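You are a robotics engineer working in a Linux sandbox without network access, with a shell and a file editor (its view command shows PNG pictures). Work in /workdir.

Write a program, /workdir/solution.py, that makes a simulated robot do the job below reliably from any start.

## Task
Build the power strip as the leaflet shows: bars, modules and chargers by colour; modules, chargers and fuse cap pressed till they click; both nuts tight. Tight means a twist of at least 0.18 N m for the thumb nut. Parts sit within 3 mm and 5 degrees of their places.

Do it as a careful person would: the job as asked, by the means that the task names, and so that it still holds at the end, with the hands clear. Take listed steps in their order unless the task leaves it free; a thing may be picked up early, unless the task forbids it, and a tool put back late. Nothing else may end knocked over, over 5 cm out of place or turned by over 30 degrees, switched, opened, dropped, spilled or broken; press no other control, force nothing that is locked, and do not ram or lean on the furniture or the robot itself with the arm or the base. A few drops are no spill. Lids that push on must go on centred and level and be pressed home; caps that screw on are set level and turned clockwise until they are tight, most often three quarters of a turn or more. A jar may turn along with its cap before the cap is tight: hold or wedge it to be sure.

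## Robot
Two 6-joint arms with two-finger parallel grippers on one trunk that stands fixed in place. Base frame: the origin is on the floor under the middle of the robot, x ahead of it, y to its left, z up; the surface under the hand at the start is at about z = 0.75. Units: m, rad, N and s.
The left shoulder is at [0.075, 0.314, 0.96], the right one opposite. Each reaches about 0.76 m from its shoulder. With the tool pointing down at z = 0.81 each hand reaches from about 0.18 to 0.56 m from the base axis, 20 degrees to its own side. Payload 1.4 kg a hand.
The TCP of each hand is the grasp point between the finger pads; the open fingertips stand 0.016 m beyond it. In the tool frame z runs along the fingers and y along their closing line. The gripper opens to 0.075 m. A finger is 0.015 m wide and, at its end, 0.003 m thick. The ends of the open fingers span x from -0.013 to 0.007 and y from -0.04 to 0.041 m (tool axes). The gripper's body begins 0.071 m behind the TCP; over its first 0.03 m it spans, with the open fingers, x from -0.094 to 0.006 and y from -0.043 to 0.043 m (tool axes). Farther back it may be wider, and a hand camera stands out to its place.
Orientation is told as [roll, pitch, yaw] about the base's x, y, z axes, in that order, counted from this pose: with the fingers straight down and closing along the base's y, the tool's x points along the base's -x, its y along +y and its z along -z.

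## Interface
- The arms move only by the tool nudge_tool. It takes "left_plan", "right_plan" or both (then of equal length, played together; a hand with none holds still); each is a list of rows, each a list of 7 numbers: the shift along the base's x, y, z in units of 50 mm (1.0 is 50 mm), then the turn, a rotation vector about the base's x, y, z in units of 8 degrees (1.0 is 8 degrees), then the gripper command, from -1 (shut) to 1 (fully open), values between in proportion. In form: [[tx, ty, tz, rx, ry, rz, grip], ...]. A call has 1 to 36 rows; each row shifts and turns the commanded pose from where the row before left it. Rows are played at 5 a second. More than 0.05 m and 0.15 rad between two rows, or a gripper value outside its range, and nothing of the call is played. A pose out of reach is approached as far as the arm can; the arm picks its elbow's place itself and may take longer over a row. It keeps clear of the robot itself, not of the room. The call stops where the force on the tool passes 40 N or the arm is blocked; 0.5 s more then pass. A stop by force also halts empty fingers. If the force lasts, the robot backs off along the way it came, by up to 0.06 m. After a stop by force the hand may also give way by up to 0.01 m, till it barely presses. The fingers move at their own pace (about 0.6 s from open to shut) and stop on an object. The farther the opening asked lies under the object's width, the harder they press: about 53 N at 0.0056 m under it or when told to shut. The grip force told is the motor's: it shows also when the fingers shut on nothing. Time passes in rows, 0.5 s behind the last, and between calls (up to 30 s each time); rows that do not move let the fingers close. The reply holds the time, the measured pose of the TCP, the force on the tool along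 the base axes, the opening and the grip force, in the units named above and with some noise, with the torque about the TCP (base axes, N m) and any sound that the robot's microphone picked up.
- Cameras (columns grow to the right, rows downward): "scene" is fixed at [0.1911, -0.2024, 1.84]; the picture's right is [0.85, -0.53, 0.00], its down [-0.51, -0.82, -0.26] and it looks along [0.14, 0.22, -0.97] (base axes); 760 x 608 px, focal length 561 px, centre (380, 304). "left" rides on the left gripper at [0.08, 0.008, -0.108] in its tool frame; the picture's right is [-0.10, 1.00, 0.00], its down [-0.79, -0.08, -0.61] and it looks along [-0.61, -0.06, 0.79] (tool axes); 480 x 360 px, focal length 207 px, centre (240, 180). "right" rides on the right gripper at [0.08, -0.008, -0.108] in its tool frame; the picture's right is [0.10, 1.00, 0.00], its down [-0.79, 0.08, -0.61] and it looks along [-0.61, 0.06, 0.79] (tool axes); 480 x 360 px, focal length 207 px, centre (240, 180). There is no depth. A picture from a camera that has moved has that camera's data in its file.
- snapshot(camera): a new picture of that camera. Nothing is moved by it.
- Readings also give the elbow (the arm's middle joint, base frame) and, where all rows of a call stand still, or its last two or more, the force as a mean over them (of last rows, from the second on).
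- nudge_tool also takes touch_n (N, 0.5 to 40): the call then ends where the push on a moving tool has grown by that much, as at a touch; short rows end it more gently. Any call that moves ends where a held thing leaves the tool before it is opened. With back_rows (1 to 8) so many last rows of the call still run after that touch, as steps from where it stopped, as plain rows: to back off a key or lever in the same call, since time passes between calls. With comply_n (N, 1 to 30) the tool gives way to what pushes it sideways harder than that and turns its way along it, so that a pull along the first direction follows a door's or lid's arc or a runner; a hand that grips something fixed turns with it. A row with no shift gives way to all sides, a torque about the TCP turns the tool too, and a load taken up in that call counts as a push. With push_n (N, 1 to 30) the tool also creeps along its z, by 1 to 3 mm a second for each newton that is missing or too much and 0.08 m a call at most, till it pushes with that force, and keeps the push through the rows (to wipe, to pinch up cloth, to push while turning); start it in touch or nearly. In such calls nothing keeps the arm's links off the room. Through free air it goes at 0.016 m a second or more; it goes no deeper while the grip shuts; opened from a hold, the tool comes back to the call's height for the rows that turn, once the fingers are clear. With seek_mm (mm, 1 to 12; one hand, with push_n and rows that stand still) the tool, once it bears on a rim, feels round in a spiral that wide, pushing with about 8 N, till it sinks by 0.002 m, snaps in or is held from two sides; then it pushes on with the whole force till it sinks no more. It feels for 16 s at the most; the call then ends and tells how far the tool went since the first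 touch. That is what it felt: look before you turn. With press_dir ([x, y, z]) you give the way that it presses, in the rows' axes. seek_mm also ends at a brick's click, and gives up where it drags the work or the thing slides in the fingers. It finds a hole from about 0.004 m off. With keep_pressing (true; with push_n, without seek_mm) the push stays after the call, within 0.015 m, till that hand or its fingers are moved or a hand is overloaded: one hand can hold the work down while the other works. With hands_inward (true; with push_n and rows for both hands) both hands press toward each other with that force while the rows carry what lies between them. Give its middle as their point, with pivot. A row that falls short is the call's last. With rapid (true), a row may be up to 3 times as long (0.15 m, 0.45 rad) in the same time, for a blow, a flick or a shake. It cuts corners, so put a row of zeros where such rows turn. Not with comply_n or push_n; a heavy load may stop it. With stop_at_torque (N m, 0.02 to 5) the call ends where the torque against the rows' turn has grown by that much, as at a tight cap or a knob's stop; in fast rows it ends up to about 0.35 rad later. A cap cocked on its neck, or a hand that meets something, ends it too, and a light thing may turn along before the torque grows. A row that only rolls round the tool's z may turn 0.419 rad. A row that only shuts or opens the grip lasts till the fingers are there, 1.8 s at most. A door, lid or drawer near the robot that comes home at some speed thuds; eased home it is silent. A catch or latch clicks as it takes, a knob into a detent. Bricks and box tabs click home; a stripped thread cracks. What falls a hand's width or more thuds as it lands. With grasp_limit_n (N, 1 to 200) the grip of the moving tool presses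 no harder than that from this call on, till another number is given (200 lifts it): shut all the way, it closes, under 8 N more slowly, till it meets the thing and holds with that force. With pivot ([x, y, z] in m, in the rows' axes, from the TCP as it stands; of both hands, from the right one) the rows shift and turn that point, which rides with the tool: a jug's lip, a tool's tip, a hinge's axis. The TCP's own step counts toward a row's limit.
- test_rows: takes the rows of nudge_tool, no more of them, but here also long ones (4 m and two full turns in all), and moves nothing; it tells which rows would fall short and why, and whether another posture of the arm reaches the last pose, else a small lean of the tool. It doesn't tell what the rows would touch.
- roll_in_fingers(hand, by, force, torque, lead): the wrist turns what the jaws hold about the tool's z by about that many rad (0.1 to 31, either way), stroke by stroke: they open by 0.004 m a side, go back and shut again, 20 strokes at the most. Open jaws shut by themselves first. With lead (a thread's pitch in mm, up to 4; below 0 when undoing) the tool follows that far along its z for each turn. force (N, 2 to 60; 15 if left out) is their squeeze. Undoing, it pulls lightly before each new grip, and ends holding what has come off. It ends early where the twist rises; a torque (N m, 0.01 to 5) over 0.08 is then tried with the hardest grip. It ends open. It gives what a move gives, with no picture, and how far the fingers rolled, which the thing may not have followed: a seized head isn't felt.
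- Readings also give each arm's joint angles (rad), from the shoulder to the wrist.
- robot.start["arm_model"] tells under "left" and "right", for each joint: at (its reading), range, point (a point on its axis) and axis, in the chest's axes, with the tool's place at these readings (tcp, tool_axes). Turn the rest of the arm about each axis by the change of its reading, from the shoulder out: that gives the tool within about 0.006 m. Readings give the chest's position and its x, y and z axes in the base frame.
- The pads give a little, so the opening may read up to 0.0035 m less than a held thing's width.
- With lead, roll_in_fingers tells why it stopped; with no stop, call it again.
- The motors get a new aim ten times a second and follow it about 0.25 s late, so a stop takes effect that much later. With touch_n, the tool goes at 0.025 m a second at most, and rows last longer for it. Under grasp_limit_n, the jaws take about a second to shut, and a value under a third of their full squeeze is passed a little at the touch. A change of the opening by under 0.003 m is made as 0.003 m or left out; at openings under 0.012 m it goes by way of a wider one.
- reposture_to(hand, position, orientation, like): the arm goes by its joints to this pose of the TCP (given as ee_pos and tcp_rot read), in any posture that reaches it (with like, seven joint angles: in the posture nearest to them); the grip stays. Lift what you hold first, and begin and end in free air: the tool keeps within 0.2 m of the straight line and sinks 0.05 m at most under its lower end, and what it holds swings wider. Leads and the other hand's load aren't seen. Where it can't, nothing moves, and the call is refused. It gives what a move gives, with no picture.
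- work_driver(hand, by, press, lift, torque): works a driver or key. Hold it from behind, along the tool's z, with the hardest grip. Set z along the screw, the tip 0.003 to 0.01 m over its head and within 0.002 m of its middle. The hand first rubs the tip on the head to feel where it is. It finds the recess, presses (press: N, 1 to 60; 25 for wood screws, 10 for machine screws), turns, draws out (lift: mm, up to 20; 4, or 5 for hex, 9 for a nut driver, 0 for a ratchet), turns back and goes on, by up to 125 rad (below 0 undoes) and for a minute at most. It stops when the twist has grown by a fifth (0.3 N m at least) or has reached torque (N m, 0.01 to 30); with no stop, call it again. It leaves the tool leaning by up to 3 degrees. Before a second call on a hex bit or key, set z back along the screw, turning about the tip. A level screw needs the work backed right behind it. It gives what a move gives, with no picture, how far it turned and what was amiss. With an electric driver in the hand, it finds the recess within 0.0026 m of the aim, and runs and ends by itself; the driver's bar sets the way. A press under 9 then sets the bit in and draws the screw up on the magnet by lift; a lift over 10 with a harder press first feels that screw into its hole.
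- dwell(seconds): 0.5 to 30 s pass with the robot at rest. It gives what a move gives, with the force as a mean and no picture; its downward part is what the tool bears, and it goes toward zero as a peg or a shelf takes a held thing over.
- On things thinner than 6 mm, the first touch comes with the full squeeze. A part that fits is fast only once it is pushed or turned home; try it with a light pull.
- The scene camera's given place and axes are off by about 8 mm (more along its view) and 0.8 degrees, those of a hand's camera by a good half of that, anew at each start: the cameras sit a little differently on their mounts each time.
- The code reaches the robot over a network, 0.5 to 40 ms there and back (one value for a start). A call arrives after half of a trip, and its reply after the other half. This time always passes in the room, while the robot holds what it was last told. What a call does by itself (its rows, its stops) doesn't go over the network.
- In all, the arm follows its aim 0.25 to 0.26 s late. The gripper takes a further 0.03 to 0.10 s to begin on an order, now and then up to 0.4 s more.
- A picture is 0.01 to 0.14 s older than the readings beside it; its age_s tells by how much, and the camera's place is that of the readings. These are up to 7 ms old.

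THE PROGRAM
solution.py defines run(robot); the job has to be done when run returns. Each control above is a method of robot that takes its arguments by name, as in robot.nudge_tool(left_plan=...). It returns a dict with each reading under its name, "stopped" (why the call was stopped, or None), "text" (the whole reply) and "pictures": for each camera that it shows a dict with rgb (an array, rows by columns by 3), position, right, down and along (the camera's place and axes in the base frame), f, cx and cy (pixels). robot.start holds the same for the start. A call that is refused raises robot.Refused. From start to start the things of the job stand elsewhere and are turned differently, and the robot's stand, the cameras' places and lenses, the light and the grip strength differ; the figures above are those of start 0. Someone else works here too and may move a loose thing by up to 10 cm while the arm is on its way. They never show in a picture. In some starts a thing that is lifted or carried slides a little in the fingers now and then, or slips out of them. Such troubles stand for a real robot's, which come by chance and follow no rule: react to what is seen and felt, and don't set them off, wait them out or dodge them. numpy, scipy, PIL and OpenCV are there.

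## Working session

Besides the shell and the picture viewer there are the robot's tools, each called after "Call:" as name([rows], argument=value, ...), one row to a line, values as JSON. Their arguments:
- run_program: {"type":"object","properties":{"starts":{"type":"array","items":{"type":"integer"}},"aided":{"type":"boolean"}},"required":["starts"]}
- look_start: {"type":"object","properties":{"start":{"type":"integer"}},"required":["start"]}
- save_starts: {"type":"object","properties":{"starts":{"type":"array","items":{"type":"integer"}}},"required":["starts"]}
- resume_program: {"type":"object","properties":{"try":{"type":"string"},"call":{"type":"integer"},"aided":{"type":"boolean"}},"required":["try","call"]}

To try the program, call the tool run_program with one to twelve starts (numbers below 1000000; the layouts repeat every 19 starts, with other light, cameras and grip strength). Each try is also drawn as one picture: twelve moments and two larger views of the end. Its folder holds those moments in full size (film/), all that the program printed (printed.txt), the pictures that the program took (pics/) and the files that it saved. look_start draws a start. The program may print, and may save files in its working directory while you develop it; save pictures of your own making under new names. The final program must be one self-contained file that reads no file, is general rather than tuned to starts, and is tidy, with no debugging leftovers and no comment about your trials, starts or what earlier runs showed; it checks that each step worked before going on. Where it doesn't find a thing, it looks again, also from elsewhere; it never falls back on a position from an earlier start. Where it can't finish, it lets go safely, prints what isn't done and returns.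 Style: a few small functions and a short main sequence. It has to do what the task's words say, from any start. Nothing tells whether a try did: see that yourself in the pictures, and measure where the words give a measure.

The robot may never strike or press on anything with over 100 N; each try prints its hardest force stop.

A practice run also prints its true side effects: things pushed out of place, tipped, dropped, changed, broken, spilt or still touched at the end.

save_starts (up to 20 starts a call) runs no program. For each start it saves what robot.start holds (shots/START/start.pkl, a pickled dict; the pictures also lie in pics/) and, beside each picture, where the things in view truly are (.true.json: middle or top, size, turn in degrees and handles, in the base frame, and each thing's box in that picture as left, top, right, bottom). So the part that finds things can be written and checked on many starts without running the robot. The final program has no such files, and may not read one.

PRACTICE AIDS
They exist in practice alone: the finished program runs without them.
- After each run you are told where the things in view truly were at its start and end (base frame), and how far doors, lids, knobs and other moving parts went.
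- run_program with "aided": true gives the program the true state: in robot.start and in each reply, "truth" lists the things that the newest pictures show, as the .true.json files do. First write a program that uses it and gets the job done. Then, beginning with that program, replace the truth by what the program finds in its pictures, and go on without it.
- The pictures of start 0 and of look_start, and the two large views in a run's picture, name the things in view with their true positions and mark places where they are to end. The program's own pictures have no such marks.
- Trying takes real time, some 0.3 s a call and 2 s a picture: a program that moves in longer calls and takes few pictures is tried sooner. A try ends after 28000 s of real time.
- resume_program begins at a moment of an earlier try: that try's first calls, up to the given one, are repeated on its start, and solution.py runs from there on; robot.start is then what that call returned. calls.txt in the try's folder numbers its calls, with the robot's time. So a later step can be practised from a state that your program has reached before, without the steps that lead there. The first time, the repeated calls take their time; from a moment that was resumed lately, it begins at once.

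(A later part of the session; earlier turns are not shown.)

```bash
cd /workdir && cat src/f_world.py src/g_motion.py src/dbg.py src/z_main.py
```

```text
# ---------------------------------------------------------------- what is known

SEEN = 0.5


class Part:
    """A thing, with its pose on its parent: the table (None), the chassis or an arm."""

    def __init__(self, name):
        self.name, self.kind, self.shape = name, name.split()[-1], SHAPES[name]
        self.parent, self.local, self.slot, self.measured_in = None, np.eye(4), None, None
        self.long, self.home = self.shape.high[0] > 0.06, None

    def where(self):
        return self.parent.where() @ self.local if self.parent else self.local

    def slopes(self, count):
        above = self.parent.where() if self.parent else np.eye(4)
        slopes = carried(above, self.where()) @ self.parent.slopes(count) if self.parent else np.zeros((6, count))
        slopes[:, self.slot] = both(above[:3, :3])
        return slopes

    def absorb(self, step):
        self.local = moved(self.local, step)


class World:
    """A Kalman filter over the errors of both arms and the poses of all parts."""

    def __init__(self, start):
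        self.cov, self.parts = np.zeros((0, 0)), []
        self.arms = [self.enrol(Arm(name, start), Arm.ERRORS) for name in ("left", "right")]

    def enrol(self, item, spread):
        item.slot = len(self.cov) + np.arange(len(spread))
        self.cov = np.pad(self.cov, (0, len(spread)))
        self.cov[item.slot, item.slot] = spread ** 2
        return item

    def add(self, name):
        return self.enrol(Part(name), np.zeros(6))

    def loosen(self, item, spread, keep=1.0):
        """Makes a part's pose, or an arm's passing error, less certain."""
        slot = item.slot[-6:]
        self.cov[slot] *= keep
        self.cov[:, slot] *= keep
        self.cov[slot, slot] += spread ** 2

    def put(self, part, parent, local, spread):
        self.forget(part)
        self.parts.append(part)
        part.parent, part.local = parent, local
        self.loosen(part, spread, keep=0)

    def forget(self, part):
        self.parts = [other for other in self.parts if other is not part]

    def relative(self, part, frame, offset=np.eye(4)):
        """A part's pose seen from a frame (an arm, a part or the table), and its slopes over the filter's state."""
        origin, T, slopes = frame.where() if frame else np.eye(4), part.where(), part.slopes(len(self.cov))
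        if frame:
            slopes = slopes - carried(origin, T) @ frame.slopes(len(self.cov))
        return inv(origin @ offset) @ T, both((origin @ offset)[:3, :3].T) @ slopes

    def attach(self, part, parent, spread):
        change = np.eye(len(self.cov))
        part.local, change[part.slot] = self.relative(part, parent)
        part.parent, part.measured_in, self.cov = parent, None, change @ self.cov @ change.T
        self.loosen(part, spread)

    def correct(self, slopes, information, pull):
        gain = self.cov @ slopes.T @ np.linalg.inv(np.eye(6) + information @ slopes @ self.cov @ slopes.T)
        self.cov = self.cov - gain @ information @ slopes @ self.cov
        self.cov = (self.cov + self.cov.T) / 2
        for item in self.arms + self.parts:
            item.absorb((gain @ pull)[item.slot])

    def expect(self, part, local, spread):
        """Takes in that a part must lie near this pose on its parent."""
        self.correct(np.eye(len(self.cov))[part.slot], np.diag(spread ** -2), gap(local, part.local) / spread ** 2)

    def read(self, reply):
        for arm in self.arms:
            before, force = arm.reading, arm.force
            arm.read(reply)
            way = size(gap(arm.reading, before) * [1, 1, 1, 0.2, 0.2, 0.2]) + abs(arm.force[2] - force[2]) * MM
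            keep = np.exp(-way / 0.08)
            arm.error[-6:] *= keep
            self.loosen(arm, Arm.ERRORS[-6:] * np.sqrt(1 - keep ** 2 + min(way / (5 * MM), 0.3)), keep)

    def saved(self):
        return self.cov.copy(), [arm.error.copy() for arm in self.arms], [(p, p.parent, p.local) for p in self.parts]

    def restore(self, saved):
        self.cov, self.parts = saved[0].copy(), [part for part, _, _ in saved[2]]
        for arm, error in zip(self.arms, saved[1]):
            arm.error = error.copy()
        for part, parent, local in saved[2]:
            part.parent, part.local = parent, local

    def postures(self):
        return [(arm.reading, arm.q, arm.play, arm.width) for arm in self.arms]

    def recall(self, postures):
        """Sets the arms as they stood at another moment, to use a picture from then."""
        for arm, posture in zip(self.arms, postures):
            arm.reading, arm.q, arm.play, arm.width = posture
            arm.error[-6:] = 0
            self.loosen(arm, Arm.ERRORS[-6:], keep=0)

    @contextmanager
    def looking_back(self):
        now = self.postures()
        yield
        self.recall(now)

    def hint(self, arm, part, T, spread):
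        """Takes in that a part shows near T as reckoned by this arm."""
        local, slopes = self.relative(part, arm)
        self.correct(slopes, np.diag(spread ** -2), gap(inv(arm.where()) @ T, local) / spread ** 2)

    def scene(self, camera, without=None):
        """All shapes with their poses in a camera's frame."""
        hands = [(shape, arm.where() @ T) for arm in self.arms for shape, T in arm.hand()]
        return [(shape, inv(camera) @ T) for shape, T in hands + [(p.shape, p.where()) for p in self.parts if p is not without]]

    def see(self, arm, view, part, slips=()):
        """Updates a part from a picture and gives the share of its edges found; None where it is out of sight.

        Slips are further doubts about its pose, taken on only where they fit the picture clearly better."""
        T, slopes = self.relative(part, arm, arm.mount)
        others = self.scene(arm.where() @ arm.mount, part)
        edges = visible_edges(view, part.shape, T, others)
        if len(edges.points) < min(len(part.shape.points) / 30, 60):
            return None
        spread, own = slopes @ self.cov @ slopes.T, slopes[:, part.slot]
        floor = np.diag(doubt(0.12, 0.04) ** 2) + np.outer(*[np.r_[unit(T[:3, 3]), 0, 0, 0] * 0.03 * MM / size(part.shape.high)] * 2)
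        _, share, evidence = fit_shape(view, part.shape, T, spread + floor, others)
        taken = np.zeros(6)
        for slip in slips:
            if share < 0.85:
                _, other, found = fit_shape(view, part.shape, T, spread + floor + own * slip ** 2 @ own.T, others)
                if other > share + 0.08:
                    share, evidence, taken = other, found, slip
        if share >= SEEN and (part.measured_in is not arm or taken.any()):
            part.measured_in = arm if part.parent is arm else part.measured_in
            self.loosen(part, taken)
            soften = np.linalg.inv(np.eye(6) + evidence[0] @ floor)
            self.correct(slopes, soften @ evidence[0], soften @ evidence[1])
        note("see", arm.name, part.name, len(edges.points), round(share, 2), taken.any(), gap(self.relative(part, arm, arm.mount)[0], T))  #D
        return share


# ---------------------------------------------------------------- moving

class Trouble(Exception):
    """A step did not work."""


def lerp(start, end, stride, swing=6 * DEG):
    """Poses along the straight way, without its start."""
    step = gap(end, start)
    count = int(max(1, np.ceil(size(step[:3]) / stride), np.ceil(size(step[3:]) / swing)))
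    return [moved(start, step * (k + 1) / count) for k in range(count)]


class Rig:
    """The robot together with what is known of its surroundings."""

    def __init__(self, robot):
        self.robot, self.world = robot, World(robot.start)
        self.arms, self.heard, self.chassis, self.spots = self.world.arms, "", self.world.add("chassis"), []

    def play(self, arm, aims, rest=1, **options):
        """Sends the arm's aim through these poses, then rests for some rows. Gives why it stopped early, if it did."""
        grip = float(np.clip(2 * arm.opening / OPEN - 1, -1, 1))
        steps = [gap(b, a) / doubt(50, 8) for a, b in zip([arm.aim] + aims, aims)] + [np.zeros(6)] * rest
        rows = [[*map(float, step.round(5)), grip] for step in steps]
        for first in range(0, len(rows), 36):
            reply = self.robot.nudge_tool(**{arm.name + "_plan": rows[first:first + 36]}, **options)
            self.world.read(reply)
            self.heard += reply["text"]
            if reply["stopped"]:
                break
        arm.aim, arm.trim = (arm.reading, np.zeros(6)) if reply["stopped"] else (([arm.aim] + aims)[-1], arm.trim)
        played(arm, rows, options, reply)  #D
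        return reply["stopped"]

    def follow(self, arm, joints, rest=1, press=0.0, learn=0.5):
        """Moves through these joint angles, aiming ahead by what friction takes and by a downward push in newtons."""
        aims, way, strain = [arm.aim], 0, arm.strain(np.r_[-press * Z, 0, 0, 0])
        for before, q in zip([arm.q, *joints], joints):
            way = np.clip(way + (q - before) / (0.5 * FRICTION), -1, 1)
            aims += lerp(aims[-1], moved(forward(arm.side, q + way * FRICTION + strain), arm.trim), 0.012 if press else 0.049, 0.149)
        if self.play(arm, aims[1:], rest):
            raise Trouble("the arm was stopped")
        arm.trim = np.clip(arm.trim + learn * gap(forward(arm.side, joints[-1]), arm.reading), -doubt(15, 3), doubt(15, 3))

    def line(self, arm, T, stride=0.012, **options):
        self.follow(arm, arm.joints_for(lerp(arm.where(), T, stride)), **options)

    def reach(self, arm, T, tolerance=0.8 * MM):
        """Moves straight to a pose, and corrects what is left."""
        for _ in range(4):
            if size(gap(T, arm.where()) * [1, 1, 0.5, 0.05, 0.05, 0.05]) > tolerance:
                self.line(arm, T)
                note("  miss", gap(arm.where(), T))  #D

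    def swing(self, arm, T, rest=1):
        """Moves by the joints."""
        goal = arm.joints_for(T)
        count = int(np.abs((goal - arm.q) * [2, 2, 2, 1.3, 1.3, 1]).max() / 0.12) + 1
        self.follow(arm, np.linspace(arm.q, goal, count + 1)[1:], rest)

    def grip(self, arm, opening, squeeze=200):
        arm.opening = opening
        self.play(arm, [], 2, grasp_limit_n=squeeze)

    def view(self, arm):
        picture = self.robot.snapshot(camera=arm.name)["pictures"][arm.name]
        shot(self, arm, picture)  #D
        return View(picture, arm, self.world.postures())


import pickle, copy
_LOG = []
_SHOTS = []
np.set_printoptions(precision=1, suppress=True, linewidth=200)
def note(*a):
    if not _LOG: _LOG.append(open('log.txt', 'w'))
    a = [(x / doubt(1, 1)) if isinstance(x, np.ndarray) and x.shape == (6,) else round(float(x), 4) if isinstance(x, (float, np.floating)) else x for x in a]
    print(*a, file=_LOG[0], flush=True)
_CALLS = [0]
_TRUTH = {}
class Spy:
    def __init__(s, r): s.r = r; s.start = r.start; s.Refused = r.Refused
    def __getattr__(s, n):
        def f(**k):
            _CALLS[0] += 1
            r = getattr(s.r, n)(**k)
            if 'truth' in r: _TRUTH['t'] = r['truth']
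            return r
        return f
def played(arm, rows, options, reply):
    extra = [l for l in reply['text'].split('\n') if not l.startswith(('left_', 'right_', 'chest', 'clock', 'left joints', 'right joints'))]
    note('#%d' % _CALLS[0], reply['clock'], arm.name[0], len(rows), options or '', 'at', arm.where()[:3, 3] * 1e3, 'lag', gap(arm.aim, arm.reading)[:3] * 1e3, 'F', arm.force, 'w', arm.width * 1e3, *extra)
def shot(rig, arm, picture):
    w = rig.world
    _SHOTS.append(dict(call=_CALLS[0], arm=arm.name, pic={**picture, 'rgb': cv2.imencode('.png', picture['rgb'])[1]}, truth=_TRUTH.get('t'), cov=w.cov.astype(np.float64),
        arms=[{k: copy.copy(v) if k != 'held' else (w.parts.index(v) if v else None) for k, v in a.__dict__.items()} for a in w.arms],
        parts=[dict(name=p.name, local=p.local.copy(), slot=p.slot, parent=None if p.parent is None else (w.arms + w.parts).index(p.parent)) for p in w.parts]))
    note('#%d' % _CALLS[0], 'shot', len(_SHOTS) - 1, arm.name)
    with open('shots.pkl', 'ab') as f: pickle.dump(_SHOTS[-1], f)
    _SHOTS[-1] = None


import io, base64
class _P(pickle.Pickler):
    def persistent_id(s, o):
        if isinstance(o, type) and globals().get(o.__name__) is o and o.__module__ == World.__module__: return ('g', o.__name__)
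        if isinstance(o, Shape): return ('s', [k for k, v in SHAPES.items() if v is o][0])
        if isinstance(o, Spy): return ('r', 0)
def keep(name, *state):
    with open('state_%d_%s.pkl' % (_CALLS[0], name.replace(' ', '_')), 'wb') as f: _P(f).dump((_CALLS[0], state))
    note('KEEP', _CALLS[0], name)
def revive(robot, data):
    class U(pickle.Unpickler):
        def persistent_load(s, p): return globals()[p[1]] if p[0] == 'g' else SHAPES[p[1]] if p[0] == 's' else robot
    _CALLS[0], state = U(io.BytesIO(data)).load()
    return state
_NM = {'strip chassis': 'chassis', 'module deck': 'deck', 'fuse module': 'black module', 'lamp module': 'grey module', 'usb module': 'green module', 'cartridge fuse': 'fuse'}
def _nm(n): return _NM.get(n, n.replace(' bus', '').replace(' socket', '').replace(' test', ''))
def told(part):
    c = apply(part.where(), (part.shape.low + part.shape.high) / 2)
    m = sorted([t for t in _TRUTH.get('t') or [] if _nm(t['name']) == part.name], key=lambda t: size(c - t['centre']))
    note('  TRUE', part.name, 'est', c * 1e3, round(heading(part.where()[:3, 0]), 1), 'true', {k: v for k, v in m[0].items() if k not in ('name', 'box')} if m else None)
STRICT = True  #D
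STEPS = [*[colour + " bar" for colour in BARS], "deck", *[colour + " module" for colour in BAYS], "end block", "end block",
         "face plate", "thumb nut", "thumb nut", "fuse", "fuse cap", *[colour + " charger" for colour in CHARGERS]]


def run(robot):
    robot = Spy(robot)
    if _STATE: rig, = revive(robot, _STATE)
    else: rig = Rig(robot); rig.kit = take_stock(rig); rig.k = 0; keep('stock', rig)
    while rig.k < len(STEPS):
        name = STEPS[rig.k]
        part = max([p for p in rig.kit if p.name == name and p.parent is not rig.chassis], key=lambda p: p.where()[1, 3])
        end = np.sign(rig.chassis.where()[1, 0]) * (-1 if STEPS[rig.k - 1] == name else 1) * (part.kind in ("block", "nut"))
        note('=====', name)
        if name == 'thumb nut': return
        install(rig, part, end)
        rig.k += 1
        keep(name, rig)
```

```bash
cd /workdir && cat src/i_plan.py src/j_survey.py
```

```text
# ---------------------------------------------------------------- planning

def box_points(low, high, spacing):
    points = np.stack(np.meshgrid(*[np.linspace(a, b, int((b - a) / spacing) + 2) for a, b in zip(low, high)]), -1)
    return points[((points == low) | (points == high)).any(-1)] * MM


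def finger_points():
    rows = [[z] + [np.interp(z, FINGER_LEVELS[:, 0], column) for column in FINGER_LEVELS.T[1:]] for z in np.arange(16, -66, -4.5)]
    return np.array([(x, side * y, z) for z, far, close, *faces in rows for y in faces for side in ENDS
                     for x in np.linspace(far, close, int((close - far) / 6) + 2)]) * MM


FINGER_POINTS = finger_points()
BULK_POINTS = np.vstack([box_points((-94, -52, -101), (6, 52, -69), 13), box_points((-80, -36, -210), (-8, 36, -101), 25),
                         apply(shifted(80, 0, -108) @ turned(Y, -37.6), box_points((-22, -31, -30), (22, 31, 2), 13))])


def fingers_at(opening):
    return FINGER_POINTS + np.sign(FINGER_POINTS) * Y * opening / 2


class Relief:
    """The heights of all known things over the table, in cells of a millimetre."""

    def __init__(self, world, without=()):
        heights = np.full((900, 1500), TABLE, np.float32)
        solids = [apply(part.where(), solid) for part in world.parts if part not in without for solid in part.shape.solids]
        for solid in sorted(solids, key=lambda solid: solid[:, 2].max()):
            cv2.fillConvexPoly(heights, cv2.convexHull(self.cells(solid)[:, ::-1].copy()), solid[:, 2].max())
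        self.heights = {0: heights}

    def cells(self, points):
        return np.clip((points[..., :2] - GRID[0, 0]) / MM + 0.5, 0, [899, 1499]).astype(np.int32)

    def room(self, poses, points, margin):
        """How high the points stay, at each pose, over whatever lies within the margin (mm) of them."""
        if margin not in self.heights:
            self.heights[margin] = cv2.dilate(self.heights[0], cv2.getStructuringElement(cv2.MORPH_ELLIPSE, (2 * margin + 1,) * 2))
        places = points @ poses[:, :3, :3].transpose(0, 2, 1) + poses[:, None, :3, 3]
        cells = self.cells(places)
        return (places[..., 2] - self.heights[margin][cells[..., 0], cells[..., 1]]).min(1)


# How each kind is gripped: the closing line as a turn of the part's y, the width, the middle of the pads and a cost.
HOLDS = {
    "bar": [(np.eye(4), 3, (0, 0, z), cost) for z, cost in ((3, 0), (7, 1), (10, 3))]
    + [(turned(X, -90), 18, (0, y, 0), y - 7) for y in (7.5, 8.5, 9.5)],
    "deck": [(np.eye(4), 56, (0, 0, z), cost) for z, cost in ((2, 0), (5, 1))] + [(turned(Z, 90), 5, (0, 0, z), z - 8) for z in (14, 15, 16, 17)],
    "plate": [(np.eye(4), 58, (0, 0, z), cost) for z, cost in ((2, 0), (5, 1))],
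    "module": [(turned(Z, yaw), 40, (0, 0, z), cost) for yaw in (0, 90) for z, cost in ((22, 0), (25, 1))],
    "block": [(turned(Z, yaw), width, (0, 0, z), cost) for yaw, width in ((0, 56), (90, 34)) for z, cost in ((13, 0), (16, 0.5))],
    "nut": [(turned(Z, 22.5 * k), (28.6, 26.4)[k % 2], (0, 0, z), cost + (3, 0)[k % 2]) for k in range(8) for z, cost in ((12, 0), (15, 0.5))],
    "fuse": [(turned(Z, yaw), 6.3, (0, 0, 29), 0) for yaw in range(0, 180, 20)],
    "cap": [(turned(Z, yaw), 21, (0, 0, z), cost) for yaw in range(0, 180, 15) for z, cost in ((16, 0), (21, 1))],
    "charger": [(turned(Z, yaw), width, (x, 0, z), abs(z - 28) / 8 + abs(x) / 4) for yaw, width in ((0, 33), (90, 22))
                for z in (10, 19, 28, 37) for x in ((0,) if yaw else (-8, -4, 0, 4, 8))]
    + [(turned(X, 90), 44, (x, 0, 22), 4) for x in (-13, 13)]}
PAD = shifted(0, 0, 8)
# How much wider than a part the fingers may open, each with the room (mm) that they then need.
GAPES = ((14 * MM, 4), (9 * MM, 2), (5 * MM, 1))


class Grasps:
    """All ways to hold a part: the tool's pose in its frame, the width between the fingers, and a cost.

    A bar taken with the hand leaning sideways tips to lie flat between the pads, so it is then held otherwise than taken."""

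    def __init__(self, part, alongs=None):
        alongs = alongs or {"bar": range(-80, 81, 40), "plate": (-40, 0, 40)}.get(part.kind, (0,))
        rolls = {"bar": range(-39, 40, 3), "deck": range(-9, 10, 3)}.get(part.kind, (0,))
        pitches = range(-42, 43, 7) if part.long else range(-175, 181, 5) if part.kind == "charger" else range(-42, 61, 3)
        shorts = (0, 5) if part.kind in ("nut", "cap") else (0,)
        hands, rows = np.array([turned(Y, -pitch) @ DOWN @ inv(PAD) for pitch in pitches]), []
        for (line, width, middle, cost), along, flip, roll, short in product(HOLDS[part.kind], alongs, (0, 180), rolls, shorts):
            pads = shifted(along) @ shifted(*middle) @ line @ turned(Z, flip) @ shifted(-short)
            cost += abs(along) / 30 + 1.5 * short + abs(roll) * (2 if width == 18 else 0.7 - 0.04 * middle[2] if width == 3 else 0.5)
            rows += zip(pads @ turned(X, roll) @ hands, pads @ turned(X, roll * (width != 3)) @ hands, repeat(width * MM), repeat(cost))
        self.taken, self.held, self.widths, self.costs = map(np.array, zip(*rows))


def raised(poses, height):
    poses = np.array(poses)
    poses[..., 2, 3] += height
    return poses


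def reach_costs(arm, hands, lift=0.045):
    """The cost of working at each of these tool poses; infinite beyond the arm's reach."""
    q, above = arm.joints_for(hands), arm.joints_for(raised(hands, lift))
    room = np.minimum(joint_room(q), joint_room(above))
    lean = np.arccos(np.clip(-hands[..., 2, 2], -1, 1))
    cost = (lean / (30 * DEG)) ** 2 + 2 * np.maximum(1 - room / (20 * DEG), 0) ** 2 + 0.1 * q[..., 5] ** 2
    return np.where((room > 2 * DEG) & (lean < 62 * DEG) & (q[..., 0] * arm.side > -1.15) & (q[..., 1] > 0), cost, np.inf)


def crowd_costs(relief, hands, widths):
    """The cost of the open hand's nearness to other things; infinite where it would touch them."""
    costs = np.where(relief.room(hands, BULK_POINTS, 7) > 4 * MM, 0, np.inf)
    for width in np.unique(widths):
        chosen = np.flatnonzero((widths == width) & (costs == 0))
        costs[chosen] = np.select([relief.room(hands[chosen], fingers_at(width + gape), margin) > 0.7 * MM for gape, margin in GAPES],
                                  [0, 0.5, 2], np.inf)
    return costs


def cheapest_way(world, part, grasps, goals, stops):
    """The cheapest chain of carries from where a part lies to a goal, by way of the stops.

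    Gives its first carry: the arm, the grasp, and the number of the goal or stop at which it ends."""
    places, relief = np.array([part.where(), *goals, *stops]), Relief(world, [part])
    hands = places[:, None] @ grasps.held
    hands[0] = places[0] @ grasps.taken
    lifts = np.array([0.015] + [0.045] * len(goals) + [0.03] * len(stops))[:, None]
    costs = np.stack([reach_costs(arm, hands, lifts) + (np.inf if arm.held else 0) for arm in world.arms], 1) + grasps.costs / 2
    checked = set()
    while True:
        reached, carries = np.r_[0, np.full(len(places) - 1, np.inf)], {0: []}
        for _ in range(3):
            taken = reached[:, None, None] + costs
            total = (taken.min(0) + costs).reshape(len(places), -1) + 3
            for end in np.flatnonzero(total.min(1) < reached):
                arm, grasp = divmod(total[end].argmin(), len(grasps.held))
                start = taken[:, arm, grasp].argmin()
                reached[end], carries[end] = total[end].min(), carries[start] + [(arm, grasp, end)]
        goal = 1 + reached[1:1 + len(goals)].argmin()
        if goal not in carries:
            raise Trouble("no hand can bring it to its place")
        fresh = {0, *[end for _, _, end in carries[goal]]} - checked
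        if not fresh:
            arm, grasp, end = carries[goal][0]
            note("way", part.name, reached[goal], [(int(a), int(g), int(e)) for a, g, e in carries[goal]], len(goals), len(checked))  #D
            return world.arms[arm], (grasps.taken[grasp], grasps.held[grasp], grasps.widths[grasp]), end - 1
        for index in fresh:
            open_ = np.flatnonzero(np.isfinite(costs[index]).any(0))
            costs[index][:, open_] += crowd_costs(relief, hands[index, open_], grasps.widths[open_])
        checked |= fresh


def route(world, arm, T):
    """Readings along the lowest way to a tool pose that passes clear over everything."""
    relief, goal = Relief(world, [arm.held]), arm.joints_for(T)
    load = [apply(arm.held.local, arm.held.shape.points[::5])] if arm.held else []
    points = np.vstack([fingers_at(max(arm.width, arm.opening))[::3], BULK_POINTS, *load])
    count = int(np.abs((goal - arm.q) * [2, 2, 2, 1.3, 1.3, 1]).max() / (0.08 if arm.held else 0.12)) + 1
    level = np.array([arm.where(q) for q in np.linspace(arm.q, goal, count + 1)])
    needed = np.maximum(0.018 - relief.room(level, points, 18), 0)
    lifts = np.minimum(np.maximum.accumulate(needed), np.maximum.accumulate(needed[::-1])[::-1])
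    joints = arm.joints_for(raised(level, lifts))
    joints[:, 3:] = np.clip(joints, JOINT_LOW + 0.02, JOINT_HIGH - 0.02)[:, 3:]
    note("route", arm.name, count, lifts.max(), relief.room(np.array([arm.where(q) for q in joints]), points, 4).min())  #D
    return [*joints[int(lifts[0] < MM):count + int(lifts[-1] > MM)], goal]


# ---------------------------------------------------------------- looking around

# Where the left hand looks from (x, y, z, yaw, pitch); the right hand mirrors it.
LOOKOUTS = [(0.29, 0.46, 0.93, 0, -6), (0.43, 0.46, 0.93, 10, 6), (0.55, 0.42, 0.93, 10, 20), (0.53, 0.22, 0.93, 0, 14),
            (0.41, 0.29, 0.93, 0, 0), (0.29, 0.26, 0.93, 0, -6), (0.32, 0.08, 0.94, 0, -4), (0.46, 0.08, 0.94, -10, 10)]
PARKED = (0.26, 0.48, 0.95, 20, 0)
KIT = ["deck", "face plate", "red module", "blue module", "green module", "black module", "grey module",
       "end block", "end block", "brown bar", "green bar", "blue bar", "fuse cap", "leaflet", "thumb nut", "thumb nut",
       "white module", "red charger", "blue charger", "charger holder", "fuse holder", "fuse", "white charger"]


def lookout(arm, x, y, z, yaw, pitch):
    return hand_pose([x, arm.side * y, z], arm.side * yaw, pitch)


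def find_chassis(rig, arm, views):
    """Finds the chassis in one arm's views, which also measures that arm's errors."""
    world, chassis = rig.world, rig.chassis
    for view in views[::-1]:
        before = world.saved()
        for _, T in likely_poses(world, [view], chassis.shape, lying(chassis.shape))[:1]:
            if chassis not in world.parts:
                world.put(chassis, None, T, doubt((50, 50, 0.1), (0.02, 0.02, 20)))
            world.hint(arm, chassis, T, doubt(7, 4))
            if (world.see(arm, view, chassis) or 0) > 0.55 and agreement(world, [v for v in views if v is not view], chassis, 9) > 0.6:
                return True
        world.restore(before)
    return False


def survey(rig, arm):
    """Looks over one half of the table, and measures the hand camera's place and the arm's errors on the way."""
    views = []
    for place, opening in zip(LOOKOUTS, [OPEN, 0.055, 0.035, 0.015] * 2):
        arm.opening = opening
        rig.swing(arm, lookout(arm, *place), rest=2)
        views.append((rig.view(arm), arm.width))
    arm.mount, views = fit_mount(views, arm.mount)[0], [view for view, _ in views]
    with rig.world.looking_back():
        if not find_chassis(rig, arm, views):
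            raise Trouble("the chassis was not found")
    x, y = rig.chassis.where()[:2, 3]
    for ahead, aside, *rest in ((-0.03, 0.10, 0.88, -80, 10), (-0.05, 0.02, 0.90, -130, 5), (-0.03, 0.12, 0.88, 45, 5)):
        T = lookout(arm, min(x + ahead, 0.47), max(y * arm.side + aside, 0.06), *rest)
        if joint_room(arm.joints_for(T)) > 0:
            rig.swing(arm, T, rest=2)
            views.append(rig.view(arm))
            rig.world.see(arm, views[-1], rig.chassis)
    rig.swing(arm, lookout(arm, *PARKED))
    return views


def holder_guesses(world):
    """Where the chargers' holder may be, to judge by those that stand in it."""
    standing = [part.where() for part in world.parts if part.kind == "charger" and part.where()[2, 2] > 0.9]
    return [pose([*T[:2, 3], TABLE]) @ turned(Z, heading(T[:3, 0])) @ shifted(x) for T in standing for x in (-58, 0, 58)]


def identify(rig, views, part, region=True):
    """Finds a part of the kit, resting in one of its usual ways, in the views."""
    world = rig.world
    with world.looking_back():
        if part.name == "leaflet":
            return find_leaflet(world, views, part)
        if part.name == "fuse" and part.home is None:
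            for holder in [other for other in world.parts if other.name == "fuse holder"]:
                world.put(part, holder, shifted(z=3), doubt(0.3, 1))
            return part in world.parts
        if part.name == "charger holder" and settle_on(world, views, part, holder_guesses(world), lying_doubt(part, 4, 15)):
            return True
        return discover(world, views, part, usual_rests(part), beside(rig.chassis) & region)


def take_stock(rig):
    for arm in rig.arms:
        rig.swing(arm, lookout(arm, *PARKED))
    views = [view for arm in rig.arms for view in survey(rig, arm)]
    kit = [rig.world.add(name) for name in KIT]
    for part in kit * 2:
        if part not in rig.world.parts:
            identify(rig, views, part)
    rig.spots = [part.where()[:2, 3] for part in rig.world.parts if part.kind in ("module", "block")]
    return kit
```

```bash
cd /workdir && cat src/k_skills.py
```

```text
# ---------------------------------------------------------------- picking up and setting down

def backed(hand, height):
    """A tool pose drawn up along the fingers' faces."""
    return moved(hand, unit(Z - hand[2, 1] * hand[:3, 1]) * height)


def park(rig, arm):
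    if not arm.held and size(gap(arm.where(), lookout(arm, *PARKED))[:3]) > 0.04:
        rig.follow(arm, route(rig.world, arm, lookout(arm, *PARKED)))


def travel(rig, arm, T):
    park(rig, rig.arms[arm.side > 0])
    rig.follow(arm, route(rig.world, arm, T), rest=2)


def distance(part, point):
    inside = apply(inv(part.where()), point)
    return size(inside - np.clip(inside, part.shape.low, part.shape.high))


def slips(part):
    """How far a part may have got since it was last seen."""
    if isinstance(part.parent, Arm):
        return [doubt((3, 0.3, 3), (0.5, 6, 0.5))]
    return [] if part.parent else [doubt((4, 4, 0), (0, 0, 1.5 if part.long else 6))]


def look(rig, arm, *wanted):
    """Measures the wanted things and those near a hand in a new picture. Gives those that are where they should be."""
    view, world = rig.view(arm), rig.world
    near = [p for p in world.parts if p.kind != "leaflet" and (p in wanted or distance(p, arm.where()[:3, 3]) < 0.08)]
    seen = [p for p in sorted(near, key=lambda p: p is not arm.held) if (world.see(arm, view, p, slips(p)) or 0) >= SEEN]
    return seen + [part.parent for part in seen]


def find_again(rig, part):
    """Looks for a part around where it was last, then from ever more places."""
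    last, views = part.where()[:3, 3], []
    posts = sorted(product([arm for arm in rig.arms if not arm.held], LOOKOUTS), key=lambda post: size(lookout(post[0], *post[1])[:3, 3] - last))
    for group, reach in ((posts[:4], 0.14), (posts[4:8], 0.3), (posts[8:], 2.0)):
        for arm, place in sorted(group, key=lambda post: post[0].side):
            travel(rig, arm, lookout(arm, *place))
            views.append(rig.view(arm))
        if identify(rig, views, part, size(GRID - last[:2]) < reach):
            return
    raise Trouble("it was not found")


def gape(world, part, hand, width):
    """How far the fingers can open around a part."""
    relief = Relief(world, [part])
    fitting = [extra for extra, margin in GAPES if relief.room(hand[None], fingers_at(width + extra), margin)[0] > 0]
    return min(width + max(fitting, default=GAPES[-1][0] + MM), OPEN)


def let_go(rig, arm, part):
    arm.held = None
    rig.grip(arm, gape(rig.world, part, arm.where(), arm.width + MM))
    rig.line(arm, backed(arm.where(), 0.045))


def approach(rig, arm, part, grasp, width):
    """Brings the open fingers around a part, looking at it on the way."""
    tips = apply(part.where() @ grasp, fingers_at(width + 0.025))[:, 2].min()
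    clear = apply(part.where(), part.shape.corners)[:, 2].max() - tips + 6 * MM
    arm.opening = min(width + 0.025, OPEN)
    travel(rig, arm, backed(part.where() @ grasp, clear + 0.02))
    for _ in range(2):
        if part not in look(rig, arm, part):
            raise Trouble("it is not where it was")
        arm.opening = gape(rig.world, part, part.where() @ grasp, width)
        rig.reach(arm, backed(part.where() @ grasp, clear), 1.5 * MM)
    rig.reach(arm, part.where() @ grasp, 1.2 * MM)
    if Relief(rig.world).room(arm.where()[None], fingers_at(arm.width), 0)[0] < 2.5 * MM and part.long and width > 4 * MM:
        rig.line(arm, part.where() @ grasp, press=2, learn=0)


def pick(rig, arm, part, taken, held, width):
    world, giver = rig.world, part.parent
    approach(rig, arm, part, taken, width)
    look(rig, arm); told(part)  #D
    part.home = part.home if giver in (*rig.arms, rig.chassis) else part.where()
    rig.grip(arm, 0)
    if not max(width - 4 * MM, MM) < arm.width < width + 4 * MM:
        raise Trouble("the fingers did not close on it")
    world.attach(part, arm, doubt((0.5, 4, 0.5), (3 if np.allclose(taken, held) else 40, 1, 5)))
    world.expect(part, inv(held), doubt((50, 0.5, 50), (1, 50, 1)))
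    arm.held, arm.held_width = part, arm.width
    if giver in rig.arms:
        let_go(rig, giver, part)
    else:
        rig.line(arm, raised(arm.where(), 0.03), 0.006)
    look(rig, arm, part)
    told(part); note("in hand", gap(part.local, inv(held)), arm.width)  #D


def free_stops(rig, part):
    """Poses at which a small part can be left on the table: where it lies, or where other parts lay."""
    if part.long or part.kind == "fuse":
        return []
    rest = usual_rests(part)[-1]
    spots = rig.spots + [part.where()[:2, 3]] * (part.parent is None)
    stops = np.array([pose([*spot, 0]) @ turned(Z, yaw) @ rest for spot in spots for yaw in range(0, 360, 15)])
    return list(stops[Relief(rig.world, [part]).room(stops, part.shape.points[::3], 4) > -MM])


def set_down(rig, arm, T):
    part = arm.held
    travel(rig, arm, raised(T, 0.02) @ inv(part.local))
    look(rig, arm)
    rig.reach(arm, raised(T, 5 * MM) @ inv(part.local), 1.5 * MM)
    rig.line(arm, T @ inv(part.local), 0.004, press=1.5, learn=0)
    rig.world.put(part, None, T, lying_doubt(part, 3, 4))
    let_go(rig, arm, part)


def offer(rig, part):
    """Lifts a bar that lies flat by its edges and holds it up tilted, so that the other hand can take it by its faces."""
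    T = part.where()
    meeting = pose([0.33, 0, 0.9]) @ turned(Z, 90 * np.sign(T[1, 0])) @ turned(X, 45)
    arm, grasp, _ = cheapest_way(rig.world, part, Grasps(part, [np.sign(T[1, 0] * T[1, 3]) * mm for mm in (40, 80)]), [meeting], [])
    pick(rig, arm, part, *grasp)
    travel(rig, arm, meeting @ inv(part.local))
    along = (inv(part.local) @ PAD)[0, 3] / MM
    return Grasps(part, [along - 75 * np.sign(along)])


def free_hands(rig):
    """Sets down whatever is still held, and draws the hands back."""
    for arm in rig.arms:
        part = arm.held
        if part and arm.width > max(arm.held_width - 4 * MM, 0.8 * MM):
            stops = np.array([part.home, *free_stops(rig, part)])
            hands = stops @ inv(part.local)
            costs = reach_costs(arm, hands) + crowd_costs(Relief(rig.world, [part]), hands, np.full(len(hands), arm.width))
            set_down(rig, arm, stops[costs.argmin()])
        elif part or arm.opening == 0:
            if part:
                rig.world.attach(part, None, doubt(1, 1))
                rig.world.forget(part)
            let_go(rig, arm, part)


# ---------------------------------------------------------------- putting in place

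# For each kind: its height in place, how far above that it meets a rim, and is past it (mm), and the pushes that seat it (N).
CLICK = [14, 22, 29, 35]
FITS = {"bar": (17, 20, 4, [5]), "deck": (28, 41, 31, [4]), "module": (33.1, 4, 2, CLICK), "block": (33, 36, 28, [4]),
        "plate": (53, 16, 3, [6]), "nut": (57, 12, 9, [2]), "fuse": (48, 17, 11, [3]), "cap": (61, 16, 3, CLICK),
        "charger": (61.1, 16, 12, CLICK)}


def seats(part, end=0):
    """The poses on the chassis at which a part is in its place."""
    colour = "black" if part.kind in ("fuse", "cap") else part.name.split()[0]
    x, y = (0, BARS[colour]) if part.kind == "bar" else (BAYS.get(colour, end * STUD), 0)
    yaws = range(0, 360, {"deck": 360, "nut": 15, "fuse": 15, "cap": 15}.get(part.kind, 180))
    rolls = (0, 180) if part.kind == "bar" else (0,)
    return [shifted(x, y, FITS[part.kind][0]) @ turned(Z, yaw) @ turned(X, roll) for yaw in yaws for roll in rolls]


def offset(rig, part, seat):
    return gap(inv(rig.chassis.where()) @ part.where(), seat)


def holding_at(rig, part, seat, step):
    """The tool pose that holds a part this step away from its seat."""
    return rig.chassis.where() @ moved(seat, np.array(step)) @ inv(part.local)


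def post_watcher(rig, arm):
    """Brings a free hand's camera over the end of the chassis that is on its side."""
    end = max(apply(rig.chassis.where(), np.outer(ENDS, X) * 0.22), key=lambda point: point[1] * arm.side)
    posts = np.array([hand_pose([end[0] + 0.02 - pitch * 2 * MM, end[1], 0.89], -10 * arm.side, pitch) for pitch in (5, 15, 25, 35)])
    travel(rig, arm, posts[reach_costs(arm, posts).argmin()])
    return arm


def work_in(rig, arm, eyes, seat, rim, depth):
    """Lowers the held part to this depth over its seat; where it lands on a rim, it hops to a new spot, ever farther out."""
    part, misses, blocked = arm.held, 0, False
    while misses < 25:
        for eye in eyes:
            look(rig, eye, part, rig.chassis)
        height = offset(rig, part, seat)[2]
        if height < depth + 0.05 * MM * misses:
            return
        aside = 0.3 * MM * np.sqrt(max(misses - 2, 0)) * np.array([np.cos(2.4 * misses), np.sin(2.4 * misses)])
        drop = max(4 * MM, 0.6 * (height - rim))
        levels = height + np.r_[np.array([6, 6, 3, 0] * blocked) * MM, -drop / 2, -drop]
        rig.follow(arm, arm.joints_for([holding_at(rig, part, seat, [*aside, level]) for level in levels]),
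                   learn=0.5 if height - drop > rim + 2 * MM else np.array([0.4, 0.4, 0, 0, 0, 0.4]))
        blocked = bool(offset(rig, part, seat)[2] > height - MM)
        misses += blocked
        note("  off", round(height * 1e3, 1), offset(rig, part, seat), aside * 1e3, blocked, arm.force)  #D
    raise Trouble("it does not go in")


def press_home(rig, arm, pushes):
    """Pushes down ever harder, till a snap is heard."""
    here, rig.heard = arm.q, ""
    for push in pushes:
        rig.follow(arm, [here], rest=2, press=push, learn=0)
        if "snap" in rig.heard:
            break
    rig.follow(arm, [arm.q], press=1, learn=0)
    rig.world.loosen(rig.chassis, doubt((1, 1, 0), (0, 0, 0.3)))
    return "snap" in rig.heard


def fit(rig, arm, seat):
    part = arm.held
    _, rim, depth, pushes = FITS[part.kind]
    travel(rig, arm, holding_at(rig, part, seat, Z * (rim + 25) * MM))
    eyes = [arm, post_watcher(rig, rig.arms[arm.side > 0])] if part.long else [arm]
    keep("over " + part.name, rig)  #D
    work_in(rig, arm, eyes, seat, rim * MM, depth * MM)
    rig.line(arm, holding_at(rig, part, seat, Z * 0), 0.005, press=1, learn=0)
    note("  off", offset(rig, part, seat))  #D
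    clicked = press_home(rig, arm, pushes)
    note("PRESSED", clicked, offset(rig, part, seat))  #D
    rig.world.attach(part, rig.chassis, doubt(0.7, 0.5))
    let_go(rig, arm, part)
    seen = part in look(rig, arm, part)
    note("PLACED", part.name, seen, offset(rig, part, seat)); told(part); told(rig.chassis)  #D
    rig.world.expect(part, seat, doubt((1, 0.5, 0.3), (0.3, 0.3, 1)))


def carry(rig, part, places):
    """Carries a part to its place, or to a spot from where it can be taken better. Tells whether it is in its place."""
    if part not in rig.world.parts:
        find_again(rig, part)
    grasps = offer(rig, part) if part.kind == "bar" and abs(part.where()[2, 2]) < 0.5 else Grasps(part)
    stops = free_stops(rig, part)
    arm, grasp, index = cheapest_way(rig.world, part, grasps, [rig.chassis.where() @ seat for seat in places], stops)
    pick(rig, arm, part, *grasp)
    if index < len(places):
        fit(rig, arm, places[index])
    else:
        set_down(rig, arm, stops[index - len(places)])
    return index < len(places)


def install(rig, part, end):
    for _ in range(6):
        try:
            if carry(rig, part, seats(part, end)):
                return True
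        except Trouble as trouble:
            print(f"{part.name}: {trouble}")
            note("TROUBLE", part.name, trouble)  #D
            if STRICT: raise  #D
            free_hands(rig)
            rig.world.forget(part)
    return False
```

```bash
cd /workdir && cat src/h_find.py; cat exp/e10.py; cat t24.py; cat build.py; cat lg; cat ed.py
```

```text
# ---------------------------------------------------------------- finding things

CELL, BLANK = 2.5 * MM, 0.9
GRID = np.stack(np.meshgrid(0.08 + np.arange(360) * CELL, np.arange(600) * CELL - 0.73, indexing="ij"), -1)


def camera_of(world, view):
    world.recall(view.postures)
    return view.arm.where() @ view.arm.mount


def uncovered(view, scene, margin):
    """A mask of the pixels that lie clear of the scene's shapes."""
    mask = np.ones(view.extent[::-1], np.uint8)
    for shape, T in scene:
        points = apply(T, shape.points)
        pixels = np.int32(view.pixels(points).round())
        for index in np.unique(shape.owner[points[:, 2] > 0.02]):
            cv2.fillConvexPoly(mask, cv2.convexHull(pixels[(shape.owner == index) & (points[:, 2] > 0.02)]), 0)
    return cv2.erode(mask, np.ones((2 * margin + 1,) * 2))


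def clarity(world, view, points):
    """Pixels of a grid of points in a view, and how well it shows them."""
    camera = camera_of(world, view)
    if view.free is None:
        free = uncovered(view, [(shape, inv(view.arm.mount) @ T) for shape, T in view.arm.hand()], 8)
        free[int(0.8 * len(free)):] = 0
        view.free = np.minimum(cv2.distanceTransform(np.pad(free, 1), cv2.DIST_L2, 3)[1:-1, 1:-1] / 20, 1) ** 2
    local = apply(np.float32(inv(camera)), np.float32(points))
    pixels = np.float32(view.pixels(local))
    shown = cv2.remap(view.free, pixels, None, cv2.INTER_LINEAR) * (local[..., 2] > 0.03)
    return pixels, np.float32(shown * np.maximum((camera[2, 3] - points[..., 2]) * 0.25 / (local ** 2).sum(-1), 0) ** 3)


def features(image):
    """Brightness, tint and the strength of sharp edges."""
    slope = np.hypot(*[cv2.Sobel(image[..., 0], -1, k, 1 - k) for k in (0, 1)]) / 4
    return np.dstack([0.6 * (image[..., 0] - BLANK), image[..., 1:] / (image[..., :1] + 0.15), 0.25 * np.tanh(np.maximum(slope - 0.015, 0) * 14)])


def overview(world, views, height, masks=None):
    """The views' features laid onto a level plane; nil where none shows it, and where the masks cover it."""
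    points = np.dstack([GRID, np.full(GRID.shape[:2], height)])
    total, weights = 0, 1e-3
    for view in views:
        pixels, weight = clarity(world, view, points)
        open_weight = weight * (cv2.remap(masks[view], pixels, None, cv2.INTER_NEAREST) if masks else 1)
        total = total + features(cv2.remap(view.image, pixels, None, cv2.INTER_LINEAR)) * open_weight[..., None]
        weights = weights + (0.9 * open_weight + 0.1 * weight)[..., None]
    return total / weights


def stamp(shape, rest, height):
    """How a resting shape shows in an overview, with a rim of table, and a weight for each cell as last channel."""
    reach = int(size(apply(rest, shape.corners)[:, :2]).max() / CELL) + 8
    cells = np.stack(np.meshgrid(*[np.arange(-reach, reach + 0.1, 0.5) * CELL] * 2, indexing="ij"), -1)
    layers = []
    for slope in disc(0.9, 6):
        eye = pose([*slope, height + 1]) @ DOWN
        rays = apply(inv(eye), np.c_[cells.reshape(-1, 2), np.full(cells[..., 0].size, height)])
        depth, solid = [a.reshape(cells.shape[:2]) for a in shape.cast(inv(eye) @ rest, rays)]
        level = np.minimum(*[np.abs(depth - np.roll(depth, step, (0, 1))) for step in ENDS]) < 0.1 * MM
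        colours = np.where(depth[..., None] < 9, shape.colours[solid] * (0.65 + 0.35 * level[..., None]), BLANK)
        layer = cv2.GaussianBlur(np.float32(np.dstack([colours @ OPPONENT.T, depth < 9])), (0, 0), 0.8)[::2, ::2]
        layers.append(np.dstack([features(layer[..., :3]), layer[..., 3]]))
    image = np.mean(layers, 0)
    image[..., -1] += cv2.dilate(np.float32(image[..., -1] > 0.4), np.ones((9, 9))) * 0.4
    return image


def likely_poses(world, views, shape, rest, region=True, masks=None):
    """The poses at which the views look most like the resting shape, each after its score."""
    levels = apply(rest, shape.body)[:, 2]
    height = levels.max() - (0.5 if np.ptp(shape.body, axis=0)[1] < 5 * MM else 0.1) * np.ptp(levels)
    image, pattern = overview(world, views, height, masks), stamp(shape, rest, height)
    if np.ptp(shape.colours[0]) > 0.2:
        image[..., ::3] *= 0.25
        pattern[..., ::3] *= 0.25
    middle = len(pattern) // 2
    symmetric = (np.abs(pattern - pattern[::-1, ::-1]).sum((0, 1)) < 0.2 * np.abs(pattern).sum((0, 1)) + 1).all()
    best, best_yaw = np.zeros((2, *image.shape[:2]), np.float32)
    spectra = fft.rfft2(np.roll([*cv2.split(image), (image ** 2).sum(2)], middle, (1, 2)))
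    for yaw in np.arange(0, 180 if symmetric else 360, np.clip(300 / middle - 2.5, 2, 15)):
        spin = cv2.getRotationMatrix2D((middle, middle), yaw, 1)
        *wanted, weight = [cv2.warpAffine(channel, spin, channel.shape) for channel in cv2.split(pattern)]
        weight /= weight.sum()
        tint = (wanted * weight).sum((1, 2), keepdims=True)
        means = fft.irfft2(spectra * fft.rfft2(weight, best.shape).conj())
        match = fft.irfft2((spectra[:-1] * fft.rfft2((wanted - tint) * weight, best.shape).conj()).sum(0))
        scatter = means[-1] - (means[:-1] ** 2).sum(0) + (weight * (wanted - tint) ** 2).sum()
        score = 2 * match / (scatter + ((means[:-1] - tint) ** 2).sum(0)) * region
        best_yaw[score > best], best = yaw, np.maximum(best, score)
    peaks = np.argwhere((best > 0) & (best == cv2.dilate(best, np.ones((9, 9)))))
    peaks = peaks[np.argsort(-best[tuple(peaks.T)])[:20]]
    return [(best[i, j], pose([*GRID[i, j], 0]) @ turned(Z, best_yaw[i, j]) @ rest) for i, j in peaks]


def lying(shape, axes=np.eye(4), height=0.0):
    """The pose of a shape so turned that rests this many millimetres over the table."""
    return pose(Z * (TABLE + height * MM - apply(axes, shape.corners)[:, 2].min())) @ axes


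def lying_doubt(part, mm, degrees):
    return doubt((mm, mm, 0.8), (1.5, 0.4, degrees / 4) if part.long else (1.5, 1.5, degrees))


def usual_rests(part):
    upright = np.eye(4)
    ways = {"deck": [(upright, 12)], "plate": [(upright, 12)], "fuse": [(upright, 3)],
            "bar": [(upright, 1.5), (turned(X, 90), 0)], "charger": [(upright, 2), (turned(Y, 90), 0)]}
    return [lying(part.shape, *way) for way in ways.get(part.kind, [(upright, 0)])]


def best_views(world, views, part):
    corners = apply(part.where(), part.shape.corners)
    return sorted(views, key=lambda view: -(clarity(world, view, corners[None])[1] ** 0.2).mean())


def agreement(world, views, part, count):
    """Fits a part to the views that show it best, and tells how well its edges and colours are borne out."""
    views, shares, votes = best_views(world, views, part)[:count + 2], [], [np.zeros((0, 2))]
    for view in views:
        world.recall(view.postures)
        share = world.see(view.arm, view, part)
        shares += [] if share is None else [share]
        if len(shares) == count or (len(shares) >= 2 and max(shares) < 0.35):
            break
    for view in views if sum(shares) > SEEN else []:
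        camera = camera_of(world, view)
        votes.append(colour_votes(view, part.shape, inv(camera) @ part.where(), world.scene(camera, part)))
    return sum(shares) / max(len(shares), min(2, len(views))) * colour_fit(np.vstack(votes))


def overlaps(world, part, T):
    middle, margin = apply(T, part.shape.body.mean(0)), np.ptp(part.shape.body, axis=0).min() / 3
    inner = [(apply(inv(other.where()), middle), other.shape.body) for other in world.parts if other is not part]
    return any(((point > body.min(0) - margin) & (point < body.max(0) + margin)).all() for point, body in inner)


def settle_on(world, views, part, guesses, spread):
    """Puts a part where the best of the guesses leads; it counts as not found if none fits the views."""
    world.forget(part)
    before = best = world.saved()
    record = SEEN
    for T in guesses:
        world.restore(before)
        world.put(part, None, T, spread)
        share = agreement(world, views, part, 4)
        note("guess", part.name, T[:3, 3] * 1e3, share)  #D
        if share > record:
            record, best = share, world.saved()
    world.restore(best)
    return part in world.parts


def unknown(world, views, margin=1):
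    return {view: uncovered(view, world.scene(camera_of(world, view)), margin) for view in views}


def discover(world, views, part, rests, region):
    world.forget(part)
    masks = unknown(world, views)
    guesses = []
    for rest in rests:
        found = [guess for guess in likely_poses(world, views, part.shape, rest, region, masks) if not overlaps(world, part, guess[1])]
        guesses += [T for score, T in found[:5] if score > found[0][0] - 0.15]
        note("discover", part.name, [round(float(g[0]), 2) for g in found[:5]])  #D
    return settle_on(world, views, part, [other for T in guesses for other in lookalikes(part, T)], lying_doubt(part, 6, 10))


def lookalikes(part, T):
    """A pose, and those that are easily mistaken for it."""
    if part.kind == "bar":
        return [pose([*T[:2, 3], 0]) @ turned(Z, heading(T[:3, 0])) @ rest for rest in usual_rests(part)]
    yaws = (0, 90) if part.kind == "module" else (0, 180) if part.kind == "charger" and T[2, 2] < 0.5 else (0,)
    middle = pose(apply(T, part.shape.body.mean(0)))
    return [middle @ turned(Z, yaw) @ inv(middle) @ T for yaw in yaws]


def find_leaflet(world, views, leaflet):
    """Adds the leaflet, which stands behind the work, as an obstacle."""
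    foot, behind = SHAPES["leaflet foot"], GRID[..., 0] - max(part.where()[0, 3] for part in world.parts if part.long)
    for score, T in likely_poses(world, views, foot, lying(foot), (behind > 0.03) & (behind < 0.22), unknown(world, views, 4))[:1]:
        note("discover", "leaflet", [round(float(score), 2)])  #D
        world.put(leaflet, None, T @ turned(Z, 0 if T[0, 0] > 0 else 180) @ shifted(-4), doubt(1, 1))


def beside(chassis):
    """The cells where parts may lie: not far in front of the chassis, where the table ends."""
    return GRID[..., 0] > chassis.where()[0, 3] - 0.21


STRICT=True
def run(robot):
    robot = Spy(robot); rig, = revive(robot, _STATE); w = rig.world
    for arm, hd in zip(rig.arms, (-44, 47)):
        first = True
        for bend in (100, 80, 60, 50, 42, 35, 29, 23, 18, 13, 9, 18, 29, 42, 60):
            q = np.array([hd, 74 - bend / 2, bend + 13.8, 0, 0, 0.]) * DEG; q[3] = np.pi - q[1] - q[2] - max(0, bend - 50) * .4 * DEG
            rig.follow(arm, route(w, arm, arm.where(q)) if first else np.linspace(arm.q, q, 5)[1:], rest=2); first = False
            r = robot.dwell(seconds=.5); note('Q', arm.name, arm.q[:3] / DEG, np.array(r[arm.name + '_joint angles']) / DEG)
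            rig.view(arm)
        park(rig, arm)
    arm = rig.arms[0]; R = Relief(w)
    spots = [(.06 + r * np.cos(h * DEG), .3 + r * np.sin(h * DEG), h) for h in range(-10, 42, 2) for r in (.58, .6, .62, .64)]
    def free(s):
        P = apply(hand_pose([s[0], s[1], .76], s[2], 65), np.vstack([BULK_POINTS[BULK_POINTS[:, 2] > -.16], fingers_at(.02)])) * [1, 1, 0]
        return R.room(np.eye(4)[None], P, 12)[0] - abs(s[1] - .45) * .001
    x, y, h = max([s for s in spots if s[1] < .62], key=free); note('spot', x, y, h, free((x, y, h)))
    arm.opening = .02
    for pitch in (36, 44, 50, 56, 62, 68):
        travel(rig, arm, hand_pose([x, y, .765 + max(pitch - 45, 0) * .0025 + .015], h, pitch))
        T = arm.where()
        for k in range(1, 22):
            rig.line(arm, raised(T, -.004 * k), learn=0, rest=2)
            if arm.force[2] > 4: break
        note('TOUCH', pitch, arm.where()[:3, 3] * 1e3, 'finger', apply(arm.where(), fingers_at(.02))[:, 2].min() * 1e3, 'bulk', apply(arm.where(), BULK_POINTS)[:, 2].min() * 1e3, arm.force)
        rig.line(arm, T)
from lib import *
import sys
S=sol(); S.note=lambda *a:None
run=sys.argv[1]; sh=shots(run); ref,_,_=world_of(S,sh[int(sys.argv[2])],run)
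for i in map(int,sys.argv[3:]):
    w,arm,v=world_of(S,sh[i],run); k=w.arms.index(arm)
    arm.error=ref.arms[k].error.copy(); arm.error[-6:]=0
    for p in w.parts:
        r=[r for r in ref.parts if (r.slot==p.slot).all()][0]
        if p.parent is None: p.local=r.local
    w.cov=np.eye(len(w.cov))*1e-9; w.loosen(arm,S.doubt(5,1)); T0=arm.where(); sh_=[]
    for p in sorted([p for p in w.parts if p.parent is None and p.kind!='leaflet'],key=lambda p:S.distance(p,T0[:3,3])-.1*p.long)[:5]*2:
        sh_.append(w.see(arm,v,p))
    print(i,arm.name[0],'q',arm.q/S.DEG,'fk',S.gap(S.forward(arm.side,arm.q),arm.reading)[:3]*1e3,'err',S.gap(arm.where(),T0)/S.doubt(1,1),[s and round(float(s),1) for s in sh_[5:]])
#!/usr/bin/env python3
# build.py [main-file] [--final] [-o out]
import sys,glob,re
args=[a for a in sys.argv[1:] if not a.startswith('-')]
files=sorted(glob.glob('/workdir/src/[a-y]_*.py'))
body=''.join(open(f).read() for f in files)
main=open(args[0] if args else '/workdir/src/z_main.py').read()
if '--final' in sys.argv:
    out=''.join(l for l in (body+main).splitlines(True) if not l.rstrip().endswith('#D'))
else:
    st=[a[8:] for a in sys.argv if a.startswith('--state=')]
    import base64,zlib
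    out=body+open('/workdir/src/dbg.py').read()+'import zlib\n_STATE=%s\n'%('zlib.decompress(base64.b64decode(%r))'%base64.b64encode(zlib.compress(open(glob.glob(st[0])[0],'rb').read())) if st else None)+main
open(args[1] if len(args)>1 else '/workdir/solution.py','w').write(out)
#!/bin/bash
# lg run-prefix [grep -v pattern]
cat /workdir/runs/$1*/log.txt | sed -n '/KEEP.*stock/,$p;' | grep -q . && S="/KEEP.*stock/,\$p" || S="p"
sed -n "$S" /workdir/runs/$1*/log.txt | grep -v -E "${2:-^see|shot}" | sed -E "s/'size': \[[^]]*\], //; s/, 'foot_top_z': \[[^]]*\]//; s/'centre': //; s/ +/ /g; s/, 'press_dir': \[[^]]*\]//" | cut -c1-${3:-330}
def sub(f,a,b,n=1):
    f='/workdir/src/'+[x for x in __import__('os').listdir('/workdir/src') if x.startswith(f)][0]
    s=open(f).read(); assert a in s,(f,a); open(f,'w').write(s.replace(a,b) if n==0 else s.replace(a,b,n))
def between(f,a,z,b):
    f='/workdir/src/'+[x for x in __import__('os').listdir('/workdir/src') if x.startswith(f)][0]
    s=open(f).read(); i=s.index(a); j=s.index(z,i) if z else len(s); open(f,'w').write(s[:i]+b+s[j:])
```

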